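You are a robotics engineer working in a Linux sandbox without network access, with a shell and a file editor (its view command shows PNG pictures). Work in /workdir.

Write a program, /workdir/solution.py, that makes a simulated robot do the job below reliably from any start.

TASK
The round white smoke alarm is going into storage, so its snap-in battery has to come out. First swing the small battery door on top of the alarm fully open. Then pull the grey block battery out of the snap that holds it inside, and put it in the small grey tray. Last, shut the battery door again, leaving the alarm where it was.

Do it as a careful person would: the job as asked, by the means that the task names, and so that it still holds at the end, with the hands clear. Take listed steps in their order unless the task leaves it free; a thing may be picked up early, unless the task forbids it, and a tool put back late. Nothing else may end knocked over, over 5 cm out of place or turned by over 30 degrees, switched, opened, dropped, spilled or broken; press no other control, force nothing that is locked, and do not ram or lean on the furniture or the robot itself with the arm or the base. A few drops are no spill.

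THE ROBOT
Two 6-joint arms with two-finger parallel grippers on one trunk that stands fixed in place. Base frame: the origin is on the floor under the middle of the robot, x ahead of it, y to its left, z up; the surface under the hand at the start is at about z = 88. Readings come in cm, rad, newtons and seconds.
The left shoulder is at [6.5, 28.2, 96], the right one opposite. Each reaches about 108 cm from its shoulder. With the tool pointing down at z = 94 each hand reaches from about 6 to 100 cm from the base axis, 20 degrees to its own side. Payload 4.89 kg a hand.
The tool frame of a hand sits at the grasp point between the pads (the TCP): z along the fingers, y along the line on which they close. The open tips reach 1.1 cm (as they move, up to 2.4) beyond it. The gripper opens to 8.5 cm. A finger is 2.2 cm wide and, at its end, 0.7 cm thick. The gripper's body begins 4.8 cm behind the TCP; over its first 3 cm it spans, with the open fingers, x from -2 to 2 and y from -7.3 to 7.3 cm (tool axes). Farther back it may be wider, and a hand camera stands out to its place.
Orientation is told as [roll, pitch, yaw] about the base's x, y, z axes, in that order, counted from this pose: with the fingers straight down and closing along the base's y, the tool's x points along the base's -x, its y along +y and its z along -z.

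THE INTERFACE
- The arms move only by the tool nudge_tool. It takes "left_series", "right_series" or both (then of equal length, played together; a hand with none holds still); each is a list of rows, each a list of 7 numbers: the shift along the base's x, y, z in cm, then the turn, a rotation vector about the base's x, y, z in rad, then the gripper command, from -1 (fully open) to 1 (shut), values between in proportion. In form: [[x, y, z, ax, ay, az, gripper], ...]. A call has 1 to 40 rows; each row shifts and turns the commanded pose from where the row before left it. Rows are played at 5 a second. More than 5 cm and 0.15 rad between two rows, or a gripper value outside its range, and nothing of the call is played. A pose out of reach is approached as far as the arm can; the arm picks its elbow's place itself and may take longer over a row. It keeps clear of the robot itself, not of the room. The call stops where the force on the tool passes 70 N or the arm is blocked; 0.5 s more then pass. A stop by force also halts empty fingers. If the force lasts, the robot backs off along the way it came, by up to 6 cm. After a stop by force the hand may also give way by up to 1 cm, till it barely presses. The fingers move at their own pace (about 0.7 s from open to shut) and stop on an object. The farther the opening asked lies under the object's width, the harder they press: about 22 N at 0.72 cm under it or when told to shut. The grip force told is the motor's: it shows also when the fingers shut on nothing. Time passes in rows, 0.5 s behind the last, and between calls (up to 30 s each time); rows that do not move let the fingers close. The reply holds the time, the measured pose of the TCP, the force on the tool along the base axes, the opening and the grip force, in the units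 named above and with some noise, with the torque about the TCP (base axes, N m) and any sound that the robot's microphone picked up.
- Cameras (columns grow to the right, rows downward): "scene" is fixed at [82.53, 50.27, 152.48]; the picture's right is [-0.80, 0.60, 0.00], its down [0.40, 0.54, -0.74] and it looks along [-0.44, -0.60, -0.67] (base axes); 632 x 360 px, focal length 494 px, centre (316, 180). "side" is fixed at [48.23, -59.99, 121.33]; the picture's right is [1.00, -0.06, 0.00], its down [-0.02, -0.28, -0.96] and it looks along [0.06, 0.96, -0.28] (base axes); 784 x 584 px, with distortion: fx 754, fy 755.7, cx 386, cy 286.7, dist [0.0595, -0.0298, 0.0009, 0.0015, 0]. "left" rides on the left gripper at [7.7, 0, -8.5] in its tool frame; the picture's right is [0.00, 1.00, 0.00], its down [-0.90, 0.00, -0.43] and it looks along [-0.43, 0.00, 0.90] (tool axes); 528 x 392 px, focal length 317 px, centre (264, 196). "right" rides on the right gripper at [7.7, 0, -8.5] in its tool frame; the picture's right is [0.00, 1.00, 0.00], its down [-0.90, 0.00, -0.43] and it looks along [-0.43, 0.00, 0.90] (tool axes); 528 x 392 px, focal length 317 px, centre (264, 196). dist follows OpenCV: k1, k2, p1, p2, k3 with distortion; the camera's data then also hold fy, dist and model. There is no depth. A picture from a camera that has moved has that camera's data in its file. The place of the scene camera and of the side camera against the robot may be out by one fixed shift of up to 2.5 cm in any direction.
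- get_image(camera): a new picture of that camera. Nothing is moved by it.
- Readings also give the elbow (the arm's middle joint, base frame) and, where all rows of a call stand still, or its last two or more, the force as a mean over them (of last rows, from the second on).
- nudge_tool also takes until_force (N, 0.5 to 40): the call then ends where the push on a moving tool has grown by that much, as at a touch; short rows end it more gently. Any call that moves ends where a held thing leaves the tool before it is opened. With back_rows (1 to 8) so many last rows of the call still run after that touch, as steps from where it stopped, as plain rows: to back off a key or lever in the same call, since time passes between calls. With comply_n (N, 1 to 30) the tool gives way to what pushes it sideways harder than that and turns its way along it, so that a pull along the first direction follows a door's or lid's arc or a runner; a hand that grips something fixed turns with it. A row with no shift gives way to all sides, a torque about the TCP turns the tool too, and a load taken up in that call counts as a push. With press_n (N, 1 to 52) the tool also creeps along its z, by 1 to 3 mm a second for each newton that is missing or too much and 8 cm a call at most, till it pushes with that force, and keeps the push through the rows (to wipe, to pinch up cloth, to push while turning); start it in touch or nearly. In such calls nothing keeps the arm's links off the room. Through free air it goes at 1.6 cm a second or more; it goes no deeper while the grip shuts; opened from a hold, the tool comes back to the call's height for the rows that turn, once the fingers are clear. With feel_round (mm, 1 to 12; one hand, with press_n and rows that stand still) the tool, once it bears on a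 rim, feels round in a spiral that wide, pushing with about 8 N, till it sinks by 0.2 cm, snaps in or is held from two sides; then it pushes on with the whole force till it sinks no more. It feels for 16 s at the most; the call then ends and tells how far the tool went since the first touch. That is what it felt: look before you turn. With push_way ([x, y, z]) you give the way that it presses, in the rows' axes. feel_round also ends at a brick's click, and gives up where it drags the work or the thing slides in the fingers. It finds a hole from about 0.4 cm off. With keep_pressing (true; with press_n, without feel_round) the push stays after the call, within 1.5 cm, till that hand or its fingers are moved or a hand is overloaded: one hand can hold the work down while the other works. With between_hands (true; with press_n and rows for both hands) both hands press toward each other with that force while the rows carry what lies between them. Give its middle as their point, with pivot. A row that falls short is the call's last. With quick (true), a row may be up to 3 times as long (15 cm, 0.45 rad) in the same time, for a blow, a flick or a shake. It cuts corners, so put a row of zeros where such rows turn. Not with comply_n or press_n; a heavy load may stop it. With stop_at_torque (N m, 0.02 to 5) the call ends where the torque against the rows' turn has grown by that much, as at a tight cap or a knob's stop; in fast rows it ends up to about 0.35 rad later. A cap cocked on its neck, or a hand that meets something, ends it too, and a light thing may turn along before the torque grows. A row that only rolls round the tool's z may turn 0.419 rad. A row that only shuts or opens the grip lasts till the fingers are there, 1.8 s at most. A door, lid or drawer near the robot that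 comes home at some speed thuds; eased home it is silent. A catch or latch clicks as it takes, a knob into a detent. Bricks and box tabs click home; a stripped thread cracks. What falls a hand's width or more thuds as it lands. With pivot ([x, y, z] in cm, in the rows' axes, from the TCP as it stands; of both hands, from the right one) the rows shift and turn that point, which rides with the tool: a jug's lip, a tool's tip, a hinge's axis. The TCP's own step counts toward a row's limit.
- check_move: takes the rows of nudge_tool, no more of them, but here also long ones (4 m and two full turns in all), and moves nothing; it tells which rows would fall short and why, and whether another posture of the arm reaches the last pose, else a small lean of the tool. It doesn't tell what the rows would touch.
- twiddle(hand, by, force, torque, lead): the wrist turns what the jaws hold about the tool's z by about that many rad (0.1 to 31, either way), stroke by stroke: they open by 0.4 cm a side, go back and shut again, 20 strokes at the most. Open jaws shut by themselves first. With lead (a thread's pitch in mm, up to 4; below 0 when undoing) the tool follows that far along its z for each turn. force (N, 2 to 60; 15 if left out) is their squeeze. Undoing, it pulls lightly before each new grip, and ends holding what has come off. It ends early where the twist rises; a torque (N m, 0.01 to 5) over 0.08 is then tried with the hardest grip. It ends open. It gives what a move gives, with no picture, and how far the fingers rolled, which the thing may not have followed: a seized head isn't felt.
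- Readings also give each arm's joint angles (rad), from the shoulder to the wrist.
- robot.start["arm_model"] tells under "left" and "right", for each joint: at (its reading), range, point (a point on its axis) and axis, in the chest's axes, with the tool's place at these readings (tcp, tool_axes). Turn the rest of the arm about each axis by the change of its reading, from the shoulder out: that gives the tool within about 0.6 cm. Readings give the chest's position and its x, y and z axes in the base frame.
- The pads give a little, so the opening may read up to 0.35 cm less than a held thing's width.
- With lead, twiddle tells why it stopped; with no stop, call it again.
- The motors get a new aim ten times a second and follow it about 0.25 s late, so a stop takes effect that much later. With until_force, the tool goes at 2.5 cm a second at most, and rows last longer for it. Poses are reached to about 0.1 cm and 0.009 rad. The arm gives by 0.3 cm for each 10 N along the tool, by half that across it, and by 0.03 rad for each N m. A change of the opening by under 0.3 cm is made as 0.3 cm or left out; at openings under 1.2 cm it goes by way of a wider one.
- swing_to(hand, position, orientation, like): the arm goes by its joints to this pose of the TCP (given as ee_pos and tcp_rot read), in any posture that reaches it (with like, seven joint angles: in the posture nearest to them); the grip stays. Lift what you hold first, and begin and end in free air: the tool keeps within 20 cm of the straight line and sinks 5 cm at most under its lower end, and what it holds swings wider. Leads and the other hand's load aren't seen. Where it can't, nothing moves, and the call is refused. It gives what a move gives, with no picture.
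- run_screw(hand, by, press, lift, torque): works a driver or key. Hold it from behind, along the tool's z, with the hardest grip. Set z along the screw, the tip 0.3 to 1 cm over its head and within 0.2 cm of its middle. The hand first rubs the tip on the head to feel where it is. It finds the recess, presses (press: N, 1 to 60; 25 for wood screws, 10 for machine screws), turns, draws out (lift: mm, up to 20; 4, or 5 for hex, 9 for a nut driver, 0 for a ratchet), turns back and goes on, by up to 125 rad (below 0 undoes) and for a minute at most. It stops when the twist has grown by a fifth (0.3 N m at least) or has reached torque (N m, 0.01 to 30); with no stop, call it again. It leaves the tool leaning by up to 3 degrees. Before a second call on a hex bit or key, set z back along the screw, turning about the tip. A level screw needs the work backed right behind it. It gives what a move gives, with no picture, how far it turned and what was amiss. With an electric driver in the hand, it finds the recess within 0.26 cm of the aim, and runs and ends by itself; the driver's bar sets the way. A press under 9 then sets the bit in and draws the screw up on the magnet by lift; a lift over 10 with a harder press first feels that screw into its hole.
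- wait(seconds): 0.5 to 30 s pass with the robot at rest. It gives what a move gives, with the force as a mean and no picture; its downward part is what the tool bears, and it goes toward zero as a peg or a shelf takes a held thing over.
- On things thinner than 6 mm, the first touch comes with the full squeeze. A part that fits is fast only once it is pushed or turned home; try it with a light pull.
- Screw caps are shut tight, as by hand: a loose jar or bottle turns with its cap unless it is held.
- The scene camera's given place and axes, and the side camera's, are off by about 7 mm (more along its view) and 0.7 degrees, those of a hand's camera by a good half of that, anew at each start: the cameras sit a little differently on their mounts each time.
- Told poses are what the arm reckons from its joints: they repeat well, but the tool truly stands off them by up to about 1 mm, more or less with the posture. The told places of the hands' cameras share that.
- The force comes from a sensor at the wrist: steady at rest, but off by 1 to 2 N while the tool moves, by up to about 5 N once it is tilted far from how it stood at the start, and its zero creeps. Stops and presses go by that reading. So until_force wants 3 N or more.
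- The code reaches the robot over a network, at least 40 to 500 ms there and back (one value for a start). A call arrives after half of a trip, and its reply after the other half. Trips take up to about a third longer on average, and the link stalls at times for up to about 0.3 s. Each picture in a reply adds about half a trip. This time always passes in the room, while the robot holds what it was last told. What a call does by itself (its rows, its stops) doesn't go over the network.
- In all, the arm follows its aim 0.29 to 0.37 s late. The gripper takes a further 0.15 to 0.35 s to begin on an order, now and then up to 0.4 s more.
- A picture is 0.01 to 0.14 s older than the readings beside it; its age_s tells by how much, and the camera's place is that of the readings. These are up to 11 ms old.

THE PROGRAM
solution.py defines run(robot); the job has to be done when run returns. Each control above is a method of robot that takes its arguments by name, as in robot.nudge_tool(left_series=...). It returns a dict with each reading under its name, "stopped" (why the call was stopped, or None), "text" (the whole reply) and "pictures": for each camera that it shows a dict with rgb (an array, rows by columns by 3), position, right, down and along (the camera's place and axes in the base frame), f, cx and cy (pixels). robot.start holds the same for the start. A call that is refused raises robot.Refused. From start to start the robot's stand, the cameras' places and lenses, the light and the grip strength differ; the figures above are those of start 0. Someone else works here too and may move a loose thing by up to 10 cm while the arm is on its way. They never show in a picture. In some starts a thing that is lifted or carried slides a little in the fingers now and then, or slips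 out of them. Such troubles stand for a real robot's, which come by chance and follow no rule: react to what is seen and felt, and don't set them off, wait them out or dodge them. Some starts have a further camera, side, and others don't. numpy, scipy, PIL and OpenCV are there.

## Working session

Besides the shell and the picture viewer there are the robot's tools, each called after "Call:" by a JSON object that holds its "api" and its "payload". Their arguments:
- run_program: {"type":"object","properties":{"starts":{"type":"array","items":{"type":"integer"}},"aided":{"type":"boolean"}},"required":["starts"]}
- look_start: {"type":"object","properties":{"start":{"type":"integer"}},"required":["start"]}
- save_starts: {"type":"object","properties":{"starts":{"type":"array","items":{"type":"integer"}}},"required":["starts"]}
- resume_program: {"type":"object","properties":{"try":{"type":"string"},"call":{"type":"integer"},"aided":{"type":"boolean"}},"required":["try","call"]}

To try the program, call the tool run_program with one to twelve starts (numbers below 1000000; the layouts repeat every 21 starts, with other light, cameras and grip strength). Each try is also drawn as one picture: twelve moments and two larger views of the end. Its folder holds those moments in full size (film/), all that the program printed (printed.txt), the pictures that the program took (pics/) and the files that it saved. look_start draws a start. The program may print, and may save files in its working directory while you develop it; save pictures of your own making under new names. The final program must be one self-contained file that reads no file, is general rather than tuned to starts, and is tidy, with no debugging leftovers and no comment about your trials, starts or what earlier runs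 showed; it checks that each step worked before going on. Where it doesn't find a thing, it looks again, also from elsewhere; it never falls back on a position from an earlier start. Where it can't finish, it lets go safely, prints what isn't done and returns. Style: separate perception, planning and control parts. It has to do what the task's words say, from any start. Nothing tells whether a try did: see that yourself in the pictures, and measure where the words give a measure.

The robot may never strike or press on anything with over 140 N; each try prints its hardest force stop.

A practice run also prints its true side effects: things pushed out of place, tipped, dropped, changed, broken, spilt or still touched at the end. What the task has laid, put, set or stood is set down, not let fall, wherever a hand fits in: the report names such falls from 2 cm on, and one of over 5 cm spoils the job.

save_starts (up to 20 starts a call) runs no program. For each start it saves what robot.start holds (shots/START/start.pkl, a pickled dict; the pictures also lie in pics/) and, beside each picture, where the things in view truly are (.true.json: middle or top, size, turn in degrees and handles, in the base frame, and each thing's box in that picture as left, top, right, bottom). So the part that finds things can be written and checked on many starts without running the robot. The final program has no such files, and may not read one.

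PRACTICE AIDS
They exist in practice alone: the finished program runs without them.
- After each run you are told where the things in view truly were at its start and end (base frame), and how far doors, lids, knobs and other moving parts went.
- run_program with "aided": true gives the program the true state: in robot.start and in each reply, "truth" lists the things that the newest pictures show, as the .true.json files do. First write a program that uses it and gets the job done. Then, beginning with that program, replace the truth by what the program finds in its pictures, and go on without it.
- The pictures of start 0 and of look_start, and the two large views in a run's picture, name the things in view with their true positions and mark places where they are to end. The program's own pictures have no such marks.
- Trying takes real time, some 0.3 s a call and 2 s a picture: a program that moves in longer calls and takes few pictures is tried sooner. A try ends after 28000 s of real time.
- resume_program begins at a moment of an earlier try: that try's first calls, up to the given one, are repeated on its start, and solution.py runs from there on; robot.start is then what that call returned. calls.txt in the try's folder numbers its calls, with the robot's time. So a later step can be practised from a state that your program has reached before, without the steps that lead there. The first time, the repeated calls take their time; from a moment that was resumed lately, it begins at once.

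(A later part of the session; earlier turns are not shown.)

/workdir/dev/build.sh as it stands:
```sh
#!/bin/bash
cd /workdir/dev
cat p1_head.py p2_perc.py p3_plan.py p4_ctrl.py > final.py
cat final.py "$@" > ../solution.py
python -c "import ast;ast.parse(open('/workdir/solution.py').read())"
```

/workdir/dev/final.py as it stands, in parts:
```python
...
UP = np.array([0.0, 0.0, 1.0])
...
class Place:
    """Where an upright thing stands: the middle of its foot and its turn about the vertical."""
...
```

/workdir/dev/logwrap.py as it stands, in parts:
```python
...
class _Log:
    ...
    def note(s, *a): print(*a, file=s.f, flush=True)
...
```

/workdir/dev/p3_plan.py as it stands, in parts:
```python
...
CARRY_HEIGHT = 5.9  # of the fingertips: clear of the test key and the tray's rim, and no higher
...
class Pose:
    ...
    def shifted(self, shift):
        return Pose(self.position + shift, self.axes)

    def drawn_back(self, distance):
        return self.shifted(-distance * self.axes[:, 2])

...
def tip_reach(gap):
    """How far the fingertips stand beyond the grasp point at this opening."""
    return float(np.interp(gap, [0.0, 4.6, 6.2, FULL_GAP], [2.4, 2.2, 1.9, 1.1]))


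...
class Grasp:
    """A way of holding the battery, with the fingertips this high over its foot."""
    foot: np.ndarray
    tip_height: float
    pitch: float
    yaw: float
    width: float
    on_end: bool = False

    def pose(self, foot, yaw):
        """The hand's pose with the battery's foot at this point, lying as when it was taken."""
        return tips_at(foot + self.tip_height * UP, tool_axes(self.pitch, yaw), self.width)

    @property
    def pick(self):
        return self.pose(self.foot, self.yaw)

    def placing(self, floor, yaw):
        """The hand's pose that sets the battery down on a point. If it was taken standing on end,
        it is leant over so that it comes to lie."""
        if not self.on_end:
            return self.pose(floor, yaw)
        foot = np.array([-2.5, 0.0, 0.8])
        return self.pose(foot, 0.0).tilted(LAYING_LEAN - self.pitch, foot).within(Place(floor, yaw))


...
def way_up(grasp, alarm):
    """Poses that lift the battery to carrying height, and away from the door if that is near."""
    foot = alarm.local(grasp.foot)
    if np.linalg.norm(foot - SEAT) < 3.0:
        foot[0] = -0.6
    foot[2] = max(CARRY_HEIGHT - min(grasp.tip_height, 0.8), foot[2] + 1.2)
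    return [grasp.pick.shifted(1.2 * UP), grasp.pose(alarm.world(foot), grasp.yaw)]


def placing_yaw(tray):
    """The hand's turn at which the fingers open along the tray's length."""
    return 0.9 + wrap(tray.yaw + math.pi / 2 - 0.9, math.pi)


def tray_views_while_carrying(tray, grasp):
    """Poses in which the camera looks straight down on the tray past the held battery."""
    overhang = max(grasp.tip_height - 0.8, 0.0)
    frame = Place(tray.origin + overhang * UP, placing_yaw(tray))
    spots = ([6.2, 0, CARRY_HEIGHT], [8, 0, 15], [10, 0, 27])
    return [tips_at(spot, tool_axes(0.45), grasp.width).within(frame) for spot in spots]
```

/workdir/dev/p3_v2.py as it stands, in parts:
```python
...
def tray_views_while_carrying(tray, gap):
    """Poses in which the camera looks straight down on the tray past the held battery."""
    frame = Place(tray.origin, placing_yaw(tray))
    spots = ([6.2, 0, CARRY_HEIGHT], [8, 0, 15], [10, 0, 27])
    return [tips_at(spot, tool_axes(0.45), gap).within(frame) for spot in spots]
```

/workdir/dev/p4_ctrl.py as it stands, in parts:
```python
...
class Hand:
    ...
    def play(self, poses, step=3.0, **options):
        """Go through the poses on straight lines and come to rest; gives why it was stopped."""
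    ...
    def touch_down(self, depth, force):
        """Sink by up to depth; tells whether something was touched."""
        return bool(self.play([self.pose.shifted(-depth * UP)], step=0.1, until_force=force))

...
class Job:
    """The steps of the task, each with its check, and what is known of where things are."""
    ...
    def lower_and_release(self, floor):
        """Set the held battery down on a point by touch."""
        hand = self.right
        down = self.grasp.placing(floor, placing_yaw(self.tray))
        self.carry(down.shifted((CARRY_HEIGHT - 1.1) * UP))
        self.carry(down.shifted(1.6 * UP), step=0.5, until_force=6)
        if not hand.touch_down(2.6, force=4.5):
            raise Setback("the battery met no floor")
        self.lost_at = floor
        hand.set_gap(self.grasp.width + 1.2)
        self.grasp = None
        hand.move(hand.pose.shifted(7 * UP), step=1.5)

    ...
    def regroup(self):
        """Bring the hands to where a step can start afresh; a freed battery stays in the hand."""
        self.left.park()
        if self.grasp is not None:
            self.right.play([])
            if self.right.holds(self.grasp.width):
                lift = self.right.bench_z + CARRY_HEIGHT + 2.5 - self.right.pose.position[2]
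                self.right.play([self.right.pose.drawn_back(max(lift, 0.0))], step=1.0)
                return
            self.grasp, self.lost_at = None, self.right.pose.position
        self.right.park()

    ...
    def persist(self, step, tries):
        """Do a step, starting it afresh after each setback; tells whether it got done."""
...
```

Call:
{"api": "run_program", "payload": {"starts": [77004,20], "aided": true}}

```text
start 77004: the program ran to its end; ended at 263 s after 124 calls; force stops 0; side effects: none; picture: runs/024_start77004/film.png
truly, at the start (base frame, cm): smoke alarm battery door middle [69.9, 7.0, 92.8], turned to -0.0 degrees (shut 0.0, open 120.0); smoke alarm middle [68.0, 7.0, 90.5], turned 0.0 degrees; old nine volt battery middle [70.4, 7.0, 92.1], turned 0.0 degrees; screw tray middle [62.0, -11.0, 89.5], turned 0.0 degrees; vise jaw middle [49.5, 52.0, 97.0], slid to 0.0 (shut 0.0, open 6.6); voltage tester power key middle [72.5, 25.7, 91.1], slid to -0.0 (shut 0.0, open 0.4); laser measure clear key middle [73.3, 39.7, 91.3], slid to -0.0 (shut 0.0, open 0.4); vise handle middle [38.5, 52.0, 97.9], turned to 0.0 degrees (shut 0.0, open 2970.0); laser measure measure key middle [75.6, 39.2, 91.3], slid to -0.0 (shut 0.0, open 0.4); voltage tester middle [75.7, 26.3, 89.3], turned -80.0 degrees; laser measure middle [77.0, 39.0, 89.4], turned -100.0 degrees; smoke alarm test key middle [66.8, 3.6, 91.6], slid to -0.0 (shut 0.0, open 0.4); plinth block middle [75.0, 58.0, 92.0], turned 85.0 degrees; new nine volt battery middle [90.0, 32.0, 88.8], turned 20.0 degrees
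truly, at the end (base frame, cm): smoke alarm battery door middle [69.8, 7.1, 92.8], turned to -0.0 degrees (shut 0.0, open 120.0); smoke alarm middle [67.9, 7.1, 90.5], turned 0.0 degrees; old nine volt battery middle [62.0, -10.5, 89.2], turned 90.0 degrees; screw tray middle [62.0, -11.0, 89.5], turned 0.0 degrees; vise jaw middle [49.5, 52.0, 97.0], slid to 0.0 (shut 0.0, open 6.6); vise handle middle [38.5, 52.0, 97.9], turned to 0.0 degrees (shut 0.0, open 2970.0); driver clutch middle [81.5, -35.0, 111.9], turned to 120.0 degrees (shut 0.0, open 120.0); voltage tester power key middle [72.5, 25.7, 91.1], slid to -0.0 (shut 0.0, open 0.4); laser measure clear key middle [73.3, 39.7, 91.3], slid to -0.0 (shut 0.0, open 0.4); driver direction switch middle [81.8, -30.7, 104.9], slid to 0.0 (shut 0.0, open 0.8); cross head screwdriver middle [68.0, -38.0, 89.4], turned 3.0 degrees; cordless driver middle [81.9, -32.8, 101.7], turned 170.0 degrees; laser measure measure key middle [75.6, 39.2, 91.3], slid to -0.0 (shut 0.0, open 0.4); voltage tester middle [75.7, 26.3, 89.3], turned -80.0 degrees; laser measure middle [77.0, 39.0, 89.4], turned -100.0 degrees; smoke alarm test key middle [66.7, 3.7, 91.6], slid to -0.0 (shut 0.0, open 0.4)
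truly, parts that move: smoke alarm battery door turns from 0 (shut) to 120 (open) degrees: -0 at the start, -0 to 120 on the way, -0 at the end; vise jaw slides from 0 (shut) to 66 (open) mm: 0 at the start, 0 to 0 on the way, 0 at the end; voltage tester power key slides from 0 (shut) to 4 (open) mm: -0 at the start, -0 to -0 on the way, -0 at the end; laser measure clear key slides from 0 (shut) to 4 (open) mm: -0 at the start, -0 to -0 on the way, -0 at the end; vise handle turns from 0 (shut) to 2970 (open) degrees: 0 at the start, 0 to 0 on the way, 0 at the end; laser measure measure key slides from 0 (shut) to 4 (open) mm: -0 at the start, -0 to -0 on the way, -0 at the end; smoke alarm test key slides from 0 (shut) to 4 (open) mm: -0 at the start, -0 to -0 on the way, -0 at the end; driver clutch turns from 0 (shut) to 120 (open) degrees: 120 at the start, 120 to 120 on the way, 120 at the end
Done: the battery is in the tray and the door is shut.

start 20: the program ran to its end; ended at 461 s after 192 calls; force stops 0; side effects: none; picture: runs/024_start20/film.png
truly, at the start (base frame, cm): smoke alarm battery door middle [69.9, 7.0, 92.8], turned to -0.0 degrees (shut 0.0, open 120.0); smoke alarm middle [68.0, 7.0, 90.5], turned 0.0 degrees; screw tray middle [62.0, -11.0, 89.5], turned 0.0 degrees; driver clutch middle [81.5, -35.0, 111.9], turned to 120.0 degrees (shut 0.0, open 120.0); driver direction switch middle [81.8, -30.7, 104.9], slid to 0.0 (shut 0.0, open 0.8); cross head screwdriver middle [68.0, -38.0, 89.4], turned 3.0 degrees; cordless driver middle [81.9, -32.8, 101.7], turned 170.0 degrees; driver trigger middle [81.8, -33.2, 103.1], slid to -0.0 (shut 0.0, open 0.8); smoke alarm test key middle [66.8, 3.6, 91.6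], slid to -0.0 (shut 0.0, open 0.4); driver chuck middle [80.0, -43.1, 107.9], turned to 0.0 degrees (shut 0.0, open 360.0); vise jaw middle [49.5, 52.0, 97.0], slid to 0.0 (shut 0.0, open 6.6); vise handle middle [38.5, 52.0, 97.9], turned to 0.0 degrees (shut 0.0, open 2970.0); voltage tester power key middle [72.5, 25.7, 91.1], slid to -0.0 (shut 0.0, open 0.4); battery pack middle [82.0, -32.0, 90.3], turned 170.0 degrees; voltage tester middle [75.7, 26.3, 89.3], turned -80.0 degrees; laser measure clear key middle [73.3, 39.7, 91.3], slid to -0.0 (shut 0.0, open 0.4)
truly, at the end (base frame, cm): smoke alarm battery door middle [69.7, 7.2, 92.8], turned to -0.0 degrees (shut 0.0, open 120.0); smoke alarm middle [67.8, 7.2, 90.5], turned 0.0 degrees; old nine volt battery middle [62.0, -10.9, 89.2], turned 90.0 degrees; screw tray middle [62.0, -11.0, 89.5], turned 0.0 degrees; vise jaw middle [49.5, 52.0, 97.0], slid to 0.0 (shut 0.0, open 6.6); vise handle middle [38.5, 52.0, 97.9], turned to 0.0 degrees (shut 0.0, open 2970.0); driver clutch middle [81.5, -35.0, 111.9], turned to 120.0 degrees (shut 0.0, open 120.0); voltage tester power key middle [72.5, 25.7, 91.1], slid to -0.0 (shut 0.0, open 0.4); laser measure clear key middle [73.3, 39.7, 91.3], slid to -0.0 (shut 0.0, open 0.4); driver direction switch middle [81.8, -30.7, 104.9], slid to 0.0 (shut 0.0, open 0.8); cross head screwdriver middle [68.0, -38.0, 89.4], turned 3.0 degrees; cordless driver middle [81.9, -32.8, 101.7], turned 170.0 degrees; laser measure measure key middle [75.6, 39.2, 91.3], slid to -0.0 (shut 0.0, open 0.4); driver trigger middle [81.8, -33.2, 103.1], slid to -0.0 (shut 0.0, open 0.8); voltage tester middle [75.7, 26.3, 89.3], turned -80.0 degrees; driver chuck middle [80.0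, -43.1, 107.9], turned to 0.0 degrees (shut 0.0, open 360.0)
truly, parts that move: smoke alarm battery door turns from 0 (shut) to 120 (open) degrees: -0 at the start, -0 to 120 on the way, -0 at the end; driver clutch turns from 0 (shut) to 120 (open) degrees: 120 at the start, 120 to 120 on the way, 120 at the end; driver direction switch slides from 0 (shut) to 8 (open) mm: 0 at the start, 0 to 0 on the way, 0 at the end; driver trigger slides from 0 (shut) to 8 (open) mm: -0 at the start, -0 to -0 on the way, -0 at the end; smoke alarm test key slides from 0 (shut) to 4 (open) mm: -0 at the start, -0 to -0 on the way, -0 at the end; driver chuck turns from 0 (shut) to 360 (open) degrees: 0 at the start, 0 to 0 on the way, 0 at the end; vise jaw slides from 0 (shut) to 66 (open) mm: 0 at the start, 0 to 0 on the way, 0 at the end; vise handle turns from 0 (shut) to 2970 (open) degrees: 0 at the start, 0 to 0 on the way, 0 at the end
Setback: forced drop.
Setback: forced drop.
Done: the battery is in the tray and the door is shut.
```

```bash
cd /workdir/dev; grep -n "TAKE\|DROPPED" ../runs/024_start20/log.txt | cut -c1-200; cat > r1.py <<'E'

def _run(robot):
    job = Job(robot)
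    T = Job.take
    def take(job, grasp): robot.note('TAKE', grasp); T(job, grasp)
    Job.take = take
    job.lost_at = np.array([64.0, 0.0, 90.0])
    print(job.persist(job.move_battery, 3))
E
./build.sh logwrap.py r1.py
```

```text
102:TAKE Grasp(foot=array([70.18533686,  7.1594161 , 91.35111142]), tip_height=0.75, pitch=-0.45, yaw=np.float64(-0.008395155847246562), width=4.6, on_end=False)
120:DROPPED A [-1.0, -2.0, 5.9] {'name': 'old nine volt battery', 'centre': [67.9, 6.0, 92.5], 'size': [2.6, 4.6, 1.7], 'yaw': 35.0, 'tilt': 22, 'foot_top_z': [91.2, 93.8]}
157:TAKE Grasp(foot=array([68.16800831,  6.2058086 , 91.76495487]), tip_height=0.7784620875223534, pitch=-0.45, yaw=np.float64(0.6283185307179586), width=4.6, on_end=False)
167:DROPPED A [-3.4, -9, 5.9] {'name': 'old nine volt battery', 'centre': [62.1, -1.2, 88.8], 'size': [2.6, 4.6, 1.7], 'yaw': 15.0, 'tilt': 0, 'foot_top_z': [88.0, 89.7]}
196:TAKE Grasp(foot=array([62.06481248, -1.1136242 , 88.23673885]), tip_height=0.3, pitch=0.0, yaw=np.float64(0.27925268031909267), width=4.6, on_end=False)
```

Call:
{"api": "resume_program", "payload": {"try": "runs/023_start77004", "call": 81, "aided": true}}

```text
start 77004: the program ran to its end; ended at 280 s after 53 calls; force stops 0; side effects: none; picture: runs/025_start77004/film.png
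truly, at the start (base frame, cm): smoke alarm battery door middle [69.9, 7.0, 92.8], turned to -0.0 degrees (shut 0.0, open 120.0); smoke alarm middle [68.0, 7.0, 90.5], turned 0.0 degrees; old nine volt battery middle [70.4, 7.0, 92.1], turned 0.0 degrees; screw tray middle [62.0, -11.0, 89.5], turned 0.0 degrees; vise jaw middle [49.5, 52.0, 97.0], slid to 0.0 (shut 0.0, open 6.6); voltage tester power key middle [72.5, 25.7, 91.1], slid to -0.0 (shut 0.0, open 0.4); laser measure clear key middle [73.3, 39.7, 91.3], slid to -0.0 (shut 0.0, open 0.4); vise handle middle [38.5, 52.0, 97.9], turned to 0.0 degrees (shut 0.0, open 2970.0); laser measure measure key middle [75.6, 39.2, 91.3], slid to -0.0 (shut 0.0, open 0.4); voltage tester middle [75.7, 26.3, 89.3], turned -80.0 degrees; laser measure middle [77.0, 39.0, 89.4], turned -100.0 degrees; smoke alarm test key middle [66.8, 3.6, 91.6], slid to -0.0 (shut 0.0, open 0.4); plinth block middle [75.0, 58.0, 92.0], turned 85.0 degrees; new nine volt battery middle [90.0, 32.0, 88.8], turned 20.0 degrees
truly, at the end (base frame, cm): smoke alarm battery door middle [73.0, 7.0, 95.5], turned to 120.0 degrees (shut 0.0, open 120.0); smoke alarm middle [68.1, 7.1, 90.5], turned 0.0 degrees; old nine volt battery middle [62.0, -11.4, 89.2], turned 0.0 degrees; screw tray middle [62.0, -11.0, 89.5], turned 0.0 degrees; vise jaw middle [49.5, 52.0, 97.0], slid to 0.0 (shut 0.0, open 6.6); vise handle middle [38.5, 52.0, 97.9], turned to 0.0 degrees (shut 0.0, open 2970.0); driver clutch middle [81.5, -35.0, 111.9], turned to 120.0 degrees (shut 0.0, open 120.0); voltage tester power key middle [72.5, 25.7, 91.1], slid to -0.0 (shut 0.0, open 0.4); laser measure clear key middle [73.3, 39.7, 91.3], slid to -0.0 (shut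 0.0, open 0.4); driver direction switch middle [81.8, -30.7, 104.9], slid to 0.0 (shut 0.0, open 0.8); cross head screwdriver middle [68.0, -38.0, 89.4], turned 3.0 degrees; cordless driver middle [81.9, -32.8, 101.7], turned 170.0 degrees; laser measure measure key middle [75.6, 39.2, 91.3], slid to -0.0 (shut 0.0, open 0.4); voltage tester middle [75.7, 26.3, 89.3], turned -80.0 degrees; laser measure middle [77.0, 39.0, 89.4], turned -100.0 degrees; smoke alarm test key middle [66.9, 3.7, 91.6], slid to -0.0 (shut 0.0, open 0.4)
truly, parts that move: smoke alarm battery door turns from 0 (shut) to 120 (open) degrees: -0 at the start, -0 to 120 on the way, 120 at the end; vise jaw slides from 0 (shut) to 66 (open) mm: 0 at the start, 0 to 0 on the way, 0 at the end; voltage tester power key slides from 0 (shut) to 4 (open) mm: -0 at the start, -0 to -0 on the way, -0 at the end; laser measure clear key slides from 0 (shut) to 4 (open) mm: -0 at the start, -0 to -0 on the way, -0 at the end; vise handle turns from 0 (shut) to 2970 (open) degrees: 0 at the start, 0 to 0 on the way, 0 at the end; laser measure measure key slides from 0 (shut) to 4 (open) mm: -0 at the start, -0 to -0 on the way, -0 at the end; smoke alarm test key slides from 0 (shut) to 4 (open) mm: -0 at the start, -0 to -0 on the way, -0 at the end; driver clutch turns from 0 (shut) to 120 (open) degrees: 120 at the start, 120 to 120 on the way, 120 at the end
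True
```

Call:
{"api": "resume_program", "payload": {"try": "runs/022_start20", "call": 125, "aided": true}}

```text
start 20: the program ran to its end; ended at 485 s after 82 calls; force stops 0; side effects: old cell is still touched; picture: runs/026_start20/film.png
truly, at the start (base frame, cm): smoke alarm battery door middle [69.9, 7.0, 92.8], turned to -0.0 degrees (shut 0.0, open 120.0); smoke alarm middle [68.0, 7.0, 90.5], turned 0.0 degrees; screw tray middle [62.0, -11.0, 89.5], turned 0.0 degrees; driver clutch middle [81.5, -35.0, 111.9], turned to 120.0 degrees (shut 0.0, open 120.0); driver direction switch middle [81.8, -30.7, 104.9], slid to 0.0 (shut 0.0, open 0.8); cross head screwdriver middle [68.0, -38.0, 89.4], turned 3.0 degrees; cordless driver middle [81.9, -32.8, 101.7], turned 170.0 degrees; driver trigger middle [81.8, -33.2, 103.1], slid to -0.0 (shut 0.0, open 0.8); smoke alarm test key middle [66.8, 3.6, 91.6], slid to -0.0 (shut 0.0, open 0.4); driver chuck middle [80.0, -43.1, 107.9], turned to 0.0 degrees (shut 0.0, open 360.0); vise jaw middle [49.5, 52.0, 97.0], slid to 0.0 (shut 0.0, open 6.6); vise handle middle [38.5, 52.0, 97.9], turned to 0.0 degrees (shut 0.0, open 2970.0); voltage tester power key middle [72.5, 25.7, 91.1], slid to -0.0 (shut 0.0, open 0.4); battery pack middle [82.0, -32.0, 90.3], turned 170.0 degrees; voltage tester middle [75.7, 26.3, 89.3], turned -80.0 degrees; laser measure clear key middle [73.3, 39.7, 91.3], slid to -0.0 (shut 0.0, open 0.4)
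truly, at the end (base frame, cm): smoke alarm battery door middle [73.1, 7.1, 95.5], turned to 120.0 degrees (shut 0.0, open 120.0); smoke alarm middle [68.1, 7.1, 90.5], turned 0.0 degrees; old nine volt battery middle [61.8, -10.7, 91.1], turned -88.0 degrees; screw tray middle [61.8, -9.5, 89.5], turned 2.0 degrees; smoke alarm test key middle [66.9, 3.7, 91.6], slid to -0.0 (shut 0.0, open 0.4); cross head screwdriver middle [68.0, -38.0, 89.4], turned 3.0 degrees; stud finder power key middle [90.2, -13.8, 91.5], slid to -0.0 (shut 0.0, open 0.4); vise jaw middle [49.5, 52.0, 97.0], slid to 0.0 (shut 0.0, open 6.6); stud finder middle [92.0, -14.0, 89.5], turned -95.0 degrees; battery pack middle [82.0, -32.0, 90.3], turned 170.0 degrees; driver direction switch middle [81.8, -30.7, 104.9], slid to 0.0 (shut 0.0, open 0.8); vise handle middle [38.5, 52.0, 97.9], turned to 0.0 degrees (shut 0.0, open 2970.0); cordless driver middle [81.9, -32.8, 101.7], turned 170.0 degrees; driver trigger middle [81.8, -33.2, 103.1], slid to -0.0 (shut 0.0, open 0.8); battery charger middle [94.0, 6.0, 90.5], turned -90.0 degrees; voltage tester power key middle [72.5, 25.7, 91.1], slid to -0.0 (shut 0.0, open 0.4)
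truly, parts that move: smoke alarm battery door turns from 0 (shut) to 120 (open) degrees: -0 at the start, -0 to 120 on the way, 120 at the end; driver clutch turns from 0 (shut) to 120 (open) degrees: 120 at the start, 120 to 120 on the way, 120 at the end; driver direction switch slides from 0 (shut) to 8 (open) mm: 0 at the start, 0 to 0 on the way, 0 at the end; driver trigger slides from 0 (shut) to 8 (open) mm: -0 at the start, -0 to -0 on the way, -0 at the end; smoke alarm test key slides from 0 (shut) to 4 (open) mm: -0 at the start, -0 to 0.4 on the way, -0 at the end; driver chuck turns from 0 (shut) to 360 (open) degrees: 0 at the start, 0 to 0 on the way, 0 at the end; vise jaw slides from 0 (shut) to 66 (open) mm: 0 at the start, 0 to 0 on the way, 0 at the end; vise handle turns from 0 (shut) to 2970 (open) degrees: 0 at the start, 0 to 0 on the way, 0 at the end
Setback: the right hand was stopped: stopped in row 6 (right hand): the held thing left the tool; the commanded pose is now the measured one.
Setback: the right hand was stopped: stopped in row 9 (right hand): the force on the tool changed by as much as was asked; the commanded pose now lies on the row's line, as far along as the tool got.
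Setback: the right hand was stopped: stopped in row 9 (right hand): the force on the tool changed by as much as was asked; the commanded pose now lies on the row's line, as far along as the tool got.
False
```

```bash
cd /workdir/runs; f=026_start20/log.txt; grep -n "TAKE" $f | cut -c1-200; n=$(grep -n "left the tool" $f | head -1 | cut -d: -f1); sed -n "$((n-2)),$((n))p" $f | sed 's/door=.*B=/B=/' | cut -c1-170; echo ...; tail -22 $f | sed 's/door=.*B=/B=/' | cut -c1-170; echo; n=$(grep -n "TAKE" 025_start77004/log.txt | cut -d: -f1);  sed -n "$n,$((n+15))p" 025_start77004/log.txt | sed 's/door=.*B=/B=/' | cut -c1-170
```

```text
60:TAKE Grasp(foot=array([63.11411413, -1.0231552 , 88.16905555]), tip_height=2.5999999999999996, pitch=0.0, yaw=np.float64(0.06442598694401713), width=1.7, on_end=True)
97:TAKE Grasp(foot=array([62.90257387, -3.60773973, 88.16905555]), tip_height=2.5999999999999996, pitch=0.0, yaw=np.float64(-0.35903916041026207), width=1.7, on_end=True)
42 t=390.6 right p=[63.16, -1.04, 93.05] r=[0.002, -0.004, 0.058] F=[-0.5, 0.7, 0.0] gap=1.67 gf=39.2 B=[63.1, -1.0, 90.3] -177.0 90  
43 t=393.6 right p=[63.02, -0.99, 98.18] r=[-0.005, 0.0, 0.066] F=[-0.4, 0.5, -0.5] gap=1.67 gf=39.8 B=[62.9, -1.0, 94.4] -176.0 90  
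44 t=395.7 right p=[62.59, -2.27, 98.03] r=[-0.093, 0.216, 0.773] F=[0.1, 0.1, -0.1] gap=0.0 gf=32.6 B=[62.8, -3.6, 90.3] 158.0 90  stopped in row 6 (right hand): the hel
...
    battery_by_outline 0.77 B(P([62.9  -3.61 88.17],69.4),(1.7, 2.6, 4.6))
65 CHECK every row is in reach
66 t=449.9 right p=[62.84, -3.67, 102.1] r=[-0.002, -0.002, -0.358] F=[-0.6, 0.3, -0.1] gap=8.47 gf=0.1 B=[62.8, -3.6, 90.3] 158.0 90  
TAKE Grasp(foot=array([62.90257387, -3.60773973, 88.16905555]), tip_height=2.5999999999999996, pitch=0.0, yaw=np.float64(-0.35903916041026207), width=1.7, on_end=True)
67 t=451.7 right p=[62.9, -3.57, 98.09] r=[0.005, 0.0, -0.358] F=[-0.7, 0.0, 0.3] gap=3.26 gf=0.0 B=[62.8, -3.6, 90.3] 158.0 90  
68 t=455.2 right p=[62.93, -3.59, 93.08] r=[-0.005, 0.002, -0.358] F=[-0.5, 0.1, 0.7] gap=3.26 gf=0.2 B=[62.8, -3.6, 90.3] 158.0 90  
69 t=457.1 right p=[62.93, -3.59, 93.09] r=[-0.005, 0.002, -0.358] F=[-0.4, 0.2, 0.7] gap=1.97 gf=0.0 B=[62.8, -3.6, 90.3] 158.0 90  
70 t=458.9 right p=[62.93, -3.59, 93.09] r=[-0.005, 0.002, -0.358] F=[-0.2, 0.3, 0.6] gap=1.73 gf=39.4 B=[62.8, -3.6, 90.3] 160.0 90  
71 t=461.9 right p=[62.85, -3.6, 98.13] r=[0.004, 0.0, -0.358] F=[-0.1, 0.1, -0.6] gap=1.73 gf=39.9 B=[62.8, -3.6, 95.3] 160.0 90  
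72 t=466.4 right p=[61.73, -4.32, 97.99] r=[-0.002, 0.447, 1.607] F=[-0.2, -0.1, 0.4] gap=1.73 gf=40.2 B=[61.8, -5.2, 93.8] -88.0 92  
73 PIC right
    spot_tray 0.96 P([ 61.88 -11.6   88.17],2.2)
74 t=469.4 right p=[61.83, -10.82, 97.72] r=[-0.004, 0.749, 1.606] F=[-0.6, -0.3, 1.1] gap=1.73 gf=40.2 B=[61.9, -12.9, 93.9] -88.0 91  
75 t=472.0 right p=[61.79, -10.67, 94.79] r=[-0.006, 0.749, 1.606] F=[-0.8, -0.8, 2.8] gap=1.73 gf=39.5 B=[61.9, -12.8, 91.1] -88.0 91  stopped in row 9 (right hand): the
76 t=473.7 left p=[50.05, 32.05, 119.97] r=[0.0, 0.002, 0.0] F=[-0.2, 0.4, -0.9] gap=8.47 gf=0.0 B=[61.9, -12.8, 91.1] -88.0 91  
77 t=475.1 right p=[61.79, -10.67, 94.79] r=[-0.004, 0.749, 1.606] F=[-0.8, -0.9, 2.2] gap=1.73 gf=39.4 B=[61.9, -12.8, 91.1] -88.0 91  
78 t=477.0 right p=[61.76, -9.47, 96.07] r=[-0.004, 0.747, 1.606] F=[-0.5, -1.4, 0.5] gap=1.73 gf=39.8 B=[61.8, -11.6, 92.3] -88.0 91  
79 t=479.0 right p=[61.65, -4.41, 98.02] r=[0.002, 0.45, 1.609] F=[-0.8, -0.5, 0.1] gap=1.73 gf=40.2 B=[61.6, -5.3, 93.8] -88.0 91  
80 PIC right
    spot_tray 0.95 P([61.77 -9.41 88.17],2.4)
81 t=481.8 right p=[61.7, -8.52, 97.62] r=[-0.003, 0.751, 1.612] F=[-0.8, -0.6, 0.9] gap=1.73 gf=39.8 B=[61.8, -10.6, 93.9] -88.0 91  
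82 t=484.5 right p=[61.69, -8.59, 94.79] r=[-0.003, 0.752, 1.613] F=[-0.9, -1.0, 3.0] gap=1.73 gf=40.1 B=[61.8, -10.7, 91.1] -88.0 91  stopped in row 9 (right hand): the 

TAKE Grasp(foot=array([65.21908587, -0.91107307, 88.24994665]), tip_height=2.5999999999999996, pitch=0.0, yaw=np.float64(1.2656130404461736), width=2.6, on_end=True)
39 t=247.7 right p=[65.22, -1.01, 98.12] r=[0.002, 0.0, 1.271] F=[0.6, -0.8, 0.5] gap=4.19 gf=0.1 B=[65.3, -0.9, 90.3] -18.0 90  
40 t=250.9 right p=[65.2, -0.92, 93.13] r=[0.002, 0.0, 1.271] F=[1.0, -1.6, 0.0] gap=4.19 gf=0.0 B=[65.3, -0.9, 90.3] -18.0 90  
41 t=252.6 right p=[65.2, -0.93, 93.14] r=[-0.004, 0.004, 1.264] F=[0.8, -1.3, 0.5] gap=2.88 gf=0.1 B=[65.3, -0.9, 90.3] -18.0 90  
42 t=254.4 right p=[65.2, -0.93, 93.16] r=[-0.004, 0.004, 1.264] F=[0.6, -0.7, 1.1] gap=2.59 gf=34.7 B=[65.2, -0.9, 90.3] -18.0 90  
43 t=257.2 right p=[65.24, -0.87, 98.23] r=[0.003, -0.002, 1.264] F=[0.5, -0.6, -0.8] gap=2.59 gf=35.2 B=[65.2, -0.8, 95.4] -18.0 90  
44 t=259.2 right p=[62.08, -3.78, 98.02] r=[0.0, 0.45, 1.572] F=[1.3, -1.1, 0.4] gap=2.59 gf=35.1 B=[62.1, -4.9, 95.4] 0.0 65  
45 PIC right
    spot_tray 0.88 P([ 61.97 -10.83  88.25],0.0)
46 t=261.6 right p=[61.93, -9.96, 97.69] r=[-0.002, 0.752, 1.571] F=[1.7, -1.2, -0.2] gap=2.59 gf=35.1 B=[61.9, -11.8, 95.6] 0.0 47  
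47 t=264.2 right p=[61.99, -10.08, 94.54] r=[-0.002, 0.75, 1.571] F=[1.2, -1.5, 0.2] gap=2.59 gf=35.2 B=[62.0, -11.9, 92.4] 0.0 47  
48 t=269.1 right p=[61.99, -10.05, 92.79] r=[-0.003, 0.756, 1.571] F=[1.9, -2.2, 1.2] gap=2.59 gf=34.5 B=[62.0, -12.0, 90.7] 0.0 47  stopped in row 21 (right hand): the f
49 t=270.7 right p=[62.0, -10.06, 92.8] r=[0.002, 0.747, 1.575] F=[1.2, -2.5, 0.5] gap=3.81 gf=0.1 B=[62.0, -11.4, 89.2] 0.0 0  
50 t=272.9 right p=[61.99, -10.07, 99.78] r=[0.002, 0.747, 1.575] F=[1.7, -1.7, -0.9] gap=3.81 gf=0.1 B=[62.0, -11.4, 89.2] 0.0 0  
51 t=276.5 right p=[62.45, -10.77, 107.59] r=[0.0, 0.3, -0.002] F=[0.6, -0.8, -0.3] gap=8.51 gf=0.0 B=[62.0, -11.4, 89.2] 0.0 0  
52 PIC right
```

```bash
cd /workdir/dev; python - <<'E'
def sub(f,pairs):
    s=open(f).read()
    for a,b in pairs:
        assert s.count(a)==1,(f,a,s.count(a))
        s=s.replace(a,b)
    open(f,'w').write(s)
sub('p3_plan.py',[
('''    def placing(self, floor, yaw):''','''    @property
    def carry_height(self):
        """Height of the fingertips over the bench at which the battery clears what it passes."""
        return CARRY_HEIGHT + max(self.tip_height - 0.8, 0.0)

    def placing(self, floor, yaw):'''),
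('foot = np.array([-2.5, 0.0, 0.8])','foot = np.array([-2.0, 0.0, 0.8])'),
('max(CARRY_HEIGHT - min(grasp.tip_height, 0.8), foot[2] + 1.2)','max(grasp.carry_height - grasp.tip_height, foot[2] + 1.2)'),
('''    overhang = max(grasp.tip_height - 0.8, 0.0)
    frame = Place(tray.origin + overhang * UP, placing_yaw(tray))
    spots = ([6.2, 0, CARRY_HEIGHT], [8, 0, 15], [10, 0, 27])
''','''    frame = Place(tray.origin, placing_yaw(tray))
    spots = ([6.2, 0, grasp.carry_height], [8, 0, 15], [10, 0, 27])
'''),
])
sub('p4_ctrl.py',[
('''        """Set the held battery down on a point by touch."""''','''        """Set the held battery down on a point by touch, as it may have slid in the fingers."""'''),
('down.shifted(1.6 * UP), step=0.5','down.shifted(2.4 * UP), step=0.5'),
('hand.touch_down(2.6, force=4.5)','hand.touch_down(3.4, force=4.5)'),
('''                lift = self.right.bench_z + CARRY_HEIGHT + 2.5 - self.right.pose.position[2]
                self.right.play([self.right.pose.drawn_back(max(lift, 0.0))], step=1.0)
''','''                height = self.right.pose.position[2] - tip_reach(0.0) - self.right.bench_z
                lift = max(self.grasp.carry_height - height, 0.0)
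                self.right.play([self.right.pose.shifted(lift * UP)], step=1.0)
'''),
])
E
./build.sh logwrap.py r1.py;  awk 'length>100' final.py
```

```text
(no output)
```

Call:
{"api": "resume_program", "payload": {"try": "runs/022_start20", "call": 125, "aided": true}}

```text
start 20: the program ran to its end; ended at 419 s after 53 calls; force stops 0; side effects: none; picture: runs/027_start20/film.png
truly, at the start (base frame, cm): smoke alarm battery door middle [69.9, 7.0, 92.8], turned to -0.0 degrees (shut 0.0, open 120.0); smoke alarm middle [68.0, 7.0, 90.5], turned 0.0 degrees; screw tray middle [62.0, -11.0, 89.5], turned 0.0 degrees; driver clutch middle [81.5, -35.0, 111.9], turned to 120.0 degrees (shut 0.0, open 120.0); driver direction switch middle [81.8, -30.7, 104.9], slid to 0.0 (shut 0.0, open 0.8); cross head screwdriver middle [68.0, -38.0, 89.4], turned 3.0 degrees; cordless driver middle [81.9, -32.8, 101.7], turned 170.0 degrees; driver trigger middle [81.8, -33.2, 103.1], slid to -0.0 (shut 0.0, open 0.8); smoke alarm test key middle [66.8, 3.6, 91.6], slid to -0.0 (shut 0.0, open 0.4); driver chuck middle [80.0, -43.1, 107.9], turned to 0.0 degrees (shut 0.0, open 360.0); vise jaw middle [49.5, 52.0, 97.0], slid to 0.0 (shut 0.0, open 6.6); vise handle middle [38.5, 52.0, 97.9], turned to 0.0 degrees (shut 0.0, open 2970.0); voltage tester power key middle [72.5, 25.7, 91.1], slid to -0.0 (shut 0.0, open 0.4); battery pack middle [82.0, -32.0, 90.3], turned 170.0 degrees; voltage tester middle [75.7, 26.3, 89.3], turned -80.0 degrees; laser measure clear key middle [73.3, 39.7, 91.3], slid to -0.0 (shut 0.0, open 0.4)
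truly, at the end (base frame, cm): smoke alarm battery door middle [73.1, 7.1, 95.5], turned to 120.0 degrees (shut 0.0, open 120.0); smoke alarm middle [68.1, 7.1, 90.5], turned 0.0 degrees; old nine volt battery middle [62.0, -10.5, 89.7], turned 92.0 degrees; screw tray middle [62.0, -11.0, 89.5], turned 0.0 degrees; vise jaw middle [49.5, 52.0, 97.0], slid to 0.0 (shut 0.0, open 6.6); vise handle middle [38.5, 52.0, 97.9], turned to 0.0 degrees (shut 0.0, open 2970.0); voltage tester power key middle [72.5, 25.7, 91.1], slid to -0.0 (shut 0.0, open 0.4); laser measure clear key middle [73.3, 39.7, 91.3], slid to -0.0 (shut 0.0, open 0.4); cross head screwdriver middle [68.0, -38.0, 89.4], turned 3.0 degrees; cordless driver middle [81.9, -32.8, 101.7], turned 170.0 degrees; laser measure measure key middle [75.6, 39.2, 91.3], slid to -0.0 (shut 0.0, open 0.4); driver trigger middle [81.8, -33.2, 103.1], slid to -0.0 (shut 0.0, open 0.8); voltage tester middle [75.7, 26.3, 89.3], turned -80.0 degrees; driver chuck middle [80.0, -43.1, 107.9], turned to 0.0 degrees (shut 0.0, open 360.0); laser measure middle [77.0, 39.0, 89.4], turned -100.0 degrees; smoke alarm test key middle [66.9, 3.7, 91.6], slid to -0.0 (shut 0.0, open 0.4)
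truly, parts that move: smoke alarm battery door turns from 0 (shut) to 120 (open) degrees: -0 at the start, -0 to 120 on the way, 120 at the end; driver clutch turns from 0 (shut) to 120 (open) degrees: 120 at the start, 120 to 120 on the way, 120 at the end; driver direction switch slides from 0 (shut) to 8 (open) mm: 0 at the start, 0 to 0 on the way, 0 at the end; driver trigger slides from 0 (shut) to 8 (open) mm: -0 at the start, -0 to -0 on the way, -0 at the end; smoke alarm test key slides from 0 (shut) to 4 (open) mm: -0 at the start, -0 to -0 on the way, -0 at the end; driver chuck turns from 0 (shut) to 360 (open) degrees: 0 at the start, 0 to 0 on the way, 0 at the end; vise jaw slides from 0 (shut) to 66 (open) mm: 0 at the start, 0 to 0 on the way, 0 at the end; vise handle turns from 0 (shut) to 2970 (open) degrees: 0 at the start, 0 to 0 on the way, 0 at the end
True
```

```bash
cd /workdir/dev; n=$(grep -n "TAKE" ../runs/027_start20/log.txt | cut -d: -f1);  sed -n "$((n+4)),$((n+13))p" ../runs/027_start20/log.txt | sed 's/ r=.*gap/ gap/; s/door=.*B=/B=/' | cut -c1-130; ./build.sh; cmp final.py ../solution.py && md5sum ../solution.py; grep -n "open(\|pickle\|truth\|print(" ../solution.py; sed -n '/^# Planning/,/^def is_seated/p' ../solution.py
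```

```text
42 t=390.6 right p=[63.09, -0.97, 93.16] gap=1.67 gf=40.0 B=[63.1, -1.0, 90.3] -176.0 90  
43 t=393.7 right p=[63.03, -1.08, 98.2] gap=1.67 gf=39.8 B=[63.1, -1.1, 93.7] -176.0 91  
44 t=397.6 right p=[61.96, -3.82, 97.97] gap=1.67 gf=39.5 B=[62.0, -5.7, 94.0] -89.0 91  
45 PIC right
    spot_tray 0.95 P([ 62.   -10.86  88.22],0.1)
46 t=400.3 right p=[62.0, -9.51, 97.7] gap=1.67 gf=39.8 B=[62.0, -12.5, 94.4] -90.0 90  
47 t=402.8 right p=[62.03, -9.53, 95.3] gap=1.67 gf=40.1 B=[62.0, -12.5, 92.0] -91.0 91  
48 t=406.1 right p=[62.02, -9.54, 94.49] gap=1.67 gf=39.5 B=[62.0, -12.4, 91.0] -90.0 90  stopped in row 12 (right hand): the forc
49 t=408.0 right p=[62.02, -9.54, 94.5] gap=2.89 gf=0.0 B=[62.0, -10.5, 89.7] 92.0 90  
50 t=410.4 right p=[62.0, -9.49, 101.48] gap=2.89 gf=0.0 B=[62.0, -10.5, 89.7] 92.0 90  
ef856e7605d13687fcaccce04a84b8ac  ../solution.py
379:def battery_by_print(pictures, near, reach):
422:    battery = battery_by_print(pictures, near, reach)
1050:                print(f"Setback: {setback}.")
1062:            print("Not done: " + "; ".join(name for name, _, _ in steps[index:]) + ".")
1064:    print("Done: the battery is in the tray and the door is shut.")
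# Planning
# ======================================================================================

DOOR_PAD_SPOT = np.array([-2.4, 0.0, -0.5])  # from the hinge, with the door shut
DOOR_STROKE_LIMITS = np.radians([43, 32, 21])  # with shorter strokes the hand reaches farther
DOOR_TOLERANCE, DOOR_LEAN = math.radians(3.5), -0.6
SEAT_LEAN, LAYING_LEAN = -0.45, 0.75
HOLD_DOWN_SPOT, HOLD_DOWN_LEAN, HOLD_DOWN_YAW = np.array([1.3, 5.1, TOP_Z]), -0.98, -0.2
CARRY_HEIGHT = 5.9  # of the fingertips: clear of the test key and the tray's rim, and no higher
GRIP_MARGIN = 1.6


@dataclass(frozen=True)
class Pose:
    """Place and axes of a hand's grasp point."""
    position: np.ndarray
    axes: np.ndarray

    def shifted(self, shift):
        return Pose(self.position + shift, self.axes)

    def drawn_back(self, distance):
        return self.shifted(-distance * self.axes[:, 2])

    def step_to(self, other):
        """The shift and the rotation vector that lead from this pose to another."""
        twist = Rotation.from_matrix(other.axes @ self.axes.T).as_rotvec()
        return np.concatenate([other.position - self.position, twist])

    def tilted(self, angle, pivot):
        swing = turn("y", angle)
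        return Pose(pivot + swing @ (self.position - pivot), swing @ self.axes)

    def within(self, place):
        """This pose, given in a thing's own frame, in the base frame."""
        return Pose(place.world(self.position), turn("z", place.yaw) @ self.axes)


def tool_axes(pitch=0.0, yaw=0.0, roll=0.0):
    return turn("xyz", [roll, pitch, yaw]) @ TOOL_DOWN


PARKED = {"left": Pose(np.array([50.0, 32.0, 120.0]), TOOL_DOWN),
          "right": Pose(np.array([48.0, -22.0, 120.0]), TOOL_DOWN)}


def tip_reach(gap):
    """How far the fingertips stand beyond the grasp point at this opening."""
    return float(np.interp(gap, [0.0, 4.6, 6.2, FULL_GAP], [2.4, 2.2, 1.9, 1.1]))


def tips_at(point, axes, gap):
    return Pose(np.asarray(point, float), axes).drawn_back(tip_reach(gap))


def views_of(target, distance, pitch, yaw):
    """Poses in which the hand's camera has the target in the middle of its picture: the one
    asked for, then others that lean back toward the robot and so need less reach."""
    axes = tool_axes(pitch, yaw)
    view = Pose(target - axes @ (distance * CAMERA_SIGHT + CAMERA_IN_TOOL), axes)
    return [view.tilted(-lean, target) for lean in (0.0, 0.2, 0.4, 0.6)]


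def bench_spots():
    """Points whose views from on high between them cover the working area."""
    offsets = ((0, 0), (-8, 20), (-8, -20), (15, -15), (15, 15), (-15, 0))
    return [WORK_MIDDLE + [x, y, 0] for x, y in offsets]


@dataclass(frozen=True)
class Grasp:
    """A way of holding the battery, with the fingertips this high over its foot."""
    foot: np.ndarray
    tip_height: float
    pitch: float
    yaw: float
    width: float
    on_end: bool = False

    def pose(self, foot, yaw):
        """The hand's pose with the battery's foot at this point, lying as when it was taken."""
        return tips_at(foot + self.tip_height * UP, tool_axes(self.pitch, yaw), self.width)

    @property
    def pick(self):
        return self.pose(self.foot, self.yaw)

    @property
    def carry_height(self):
        """Height of the fingertips over the bench at which the battery clears what it passes."""
        return CARRY_HEIGHT + max(self.tip_height - 0.8, 0.0)

    def placing(self, floor, yaw):
        """The hand's pose that sets the battery down on a point. If it was taken standing on end,
        it is leant over so that it comes to lie."""
        if not self.on_end:
            return self.pose(floor, yaw)
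        foot = np.array([-2.0, 0.0, 0.8])
        return self.pose(foot, 0.0).tilted(LAYING_LEAN - self.pitch, foot).within(Place(floor, yaw))


def door_strokes(alarm, start, end, longest):
    """Arcs about the hinge that take the door from one angle to another, a new grip for each.
    The hand leans away from the hinge at the lower end of each, so that it stays within reach."""
    stops = np.linspace(start, end, max(math.ceil(abs(end - start) / longest), 1) + 1)
    strokes = []
    for first, last in zip(stops, stops[1:]):
        stroke = []
        for angle in np.linspace(first, last, 9):
            axes = tool_axes(DOOR_LEAN + angle - min(first, last))
            pads = Pose(HINGE + turn("y", angle) @ DOOR_PAD_SPOT, axes)
            stroke.append(pads.drawn_back(tip_reach(DOOR_WIDTH) - 0.5).within(alarm))
        strokes.append(stroke)
    return strokes


def door_press(alarm):
    """Shut fingertips on the front part of the shut door."""
    return tips_at(HINGE + [-2.6, 0.0, HOOD_HIGH[2]], TOOL_DOWN, 0.0).within(alarm)


def hold_down(alarm):
    """Shut fingertips near the edge of the alarm's top, away from the test key, and the way there.
    The hand lies low, which keeps it clear of the hand that holds the battery. As far as that hand
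    leaves room, it keeps its own heading, at which its wrist stays high and within reach."""
    yaw = np.clip(HOLD_DOWN_YAW - alarm.yaw, -0.75, 0.15)
    axes = tool_axes(yaw=yaw, roll=HOLD_DOWN_LEAN)
    touch = tips_at(HOLD_DOWN_SPOT, axes, 0.0).shifted(-FINGER_THICKNESS * axes[:, 1])
    offsets = np.array([[-2, 10, 8], [-0.4, 2, 1.6], [0, 0, 0.8]]) @ turn("z", yaw).T
    return touch.within(alarm), [touch.shifted(offset).within(alarm) for offset in offsets]


def seat_grasp(alarm):
    """The seated battery by its ends, with the hand leaning away from the open door."""
    return Grasp(alarm.world(SEAT - [0.3, 0, 0]), 0.75, SEAT_LEAN, alarm.yaw, BATTERY_FLAT[1])


def is_seated(battery, alarm):
```

```bash
cd /workdir && md5sum solution.py dev/final.py && wc -l solution.py && python -c "import ast;ast.parse(open('solution.py').read());print('ok')"
```

```text
ef856e7605d13687fcaccce04a84b8ac  solution.py
ef856e7605d13687fcaccce04a84b8ac  dev/final.py
1064 solution.py
ok
```

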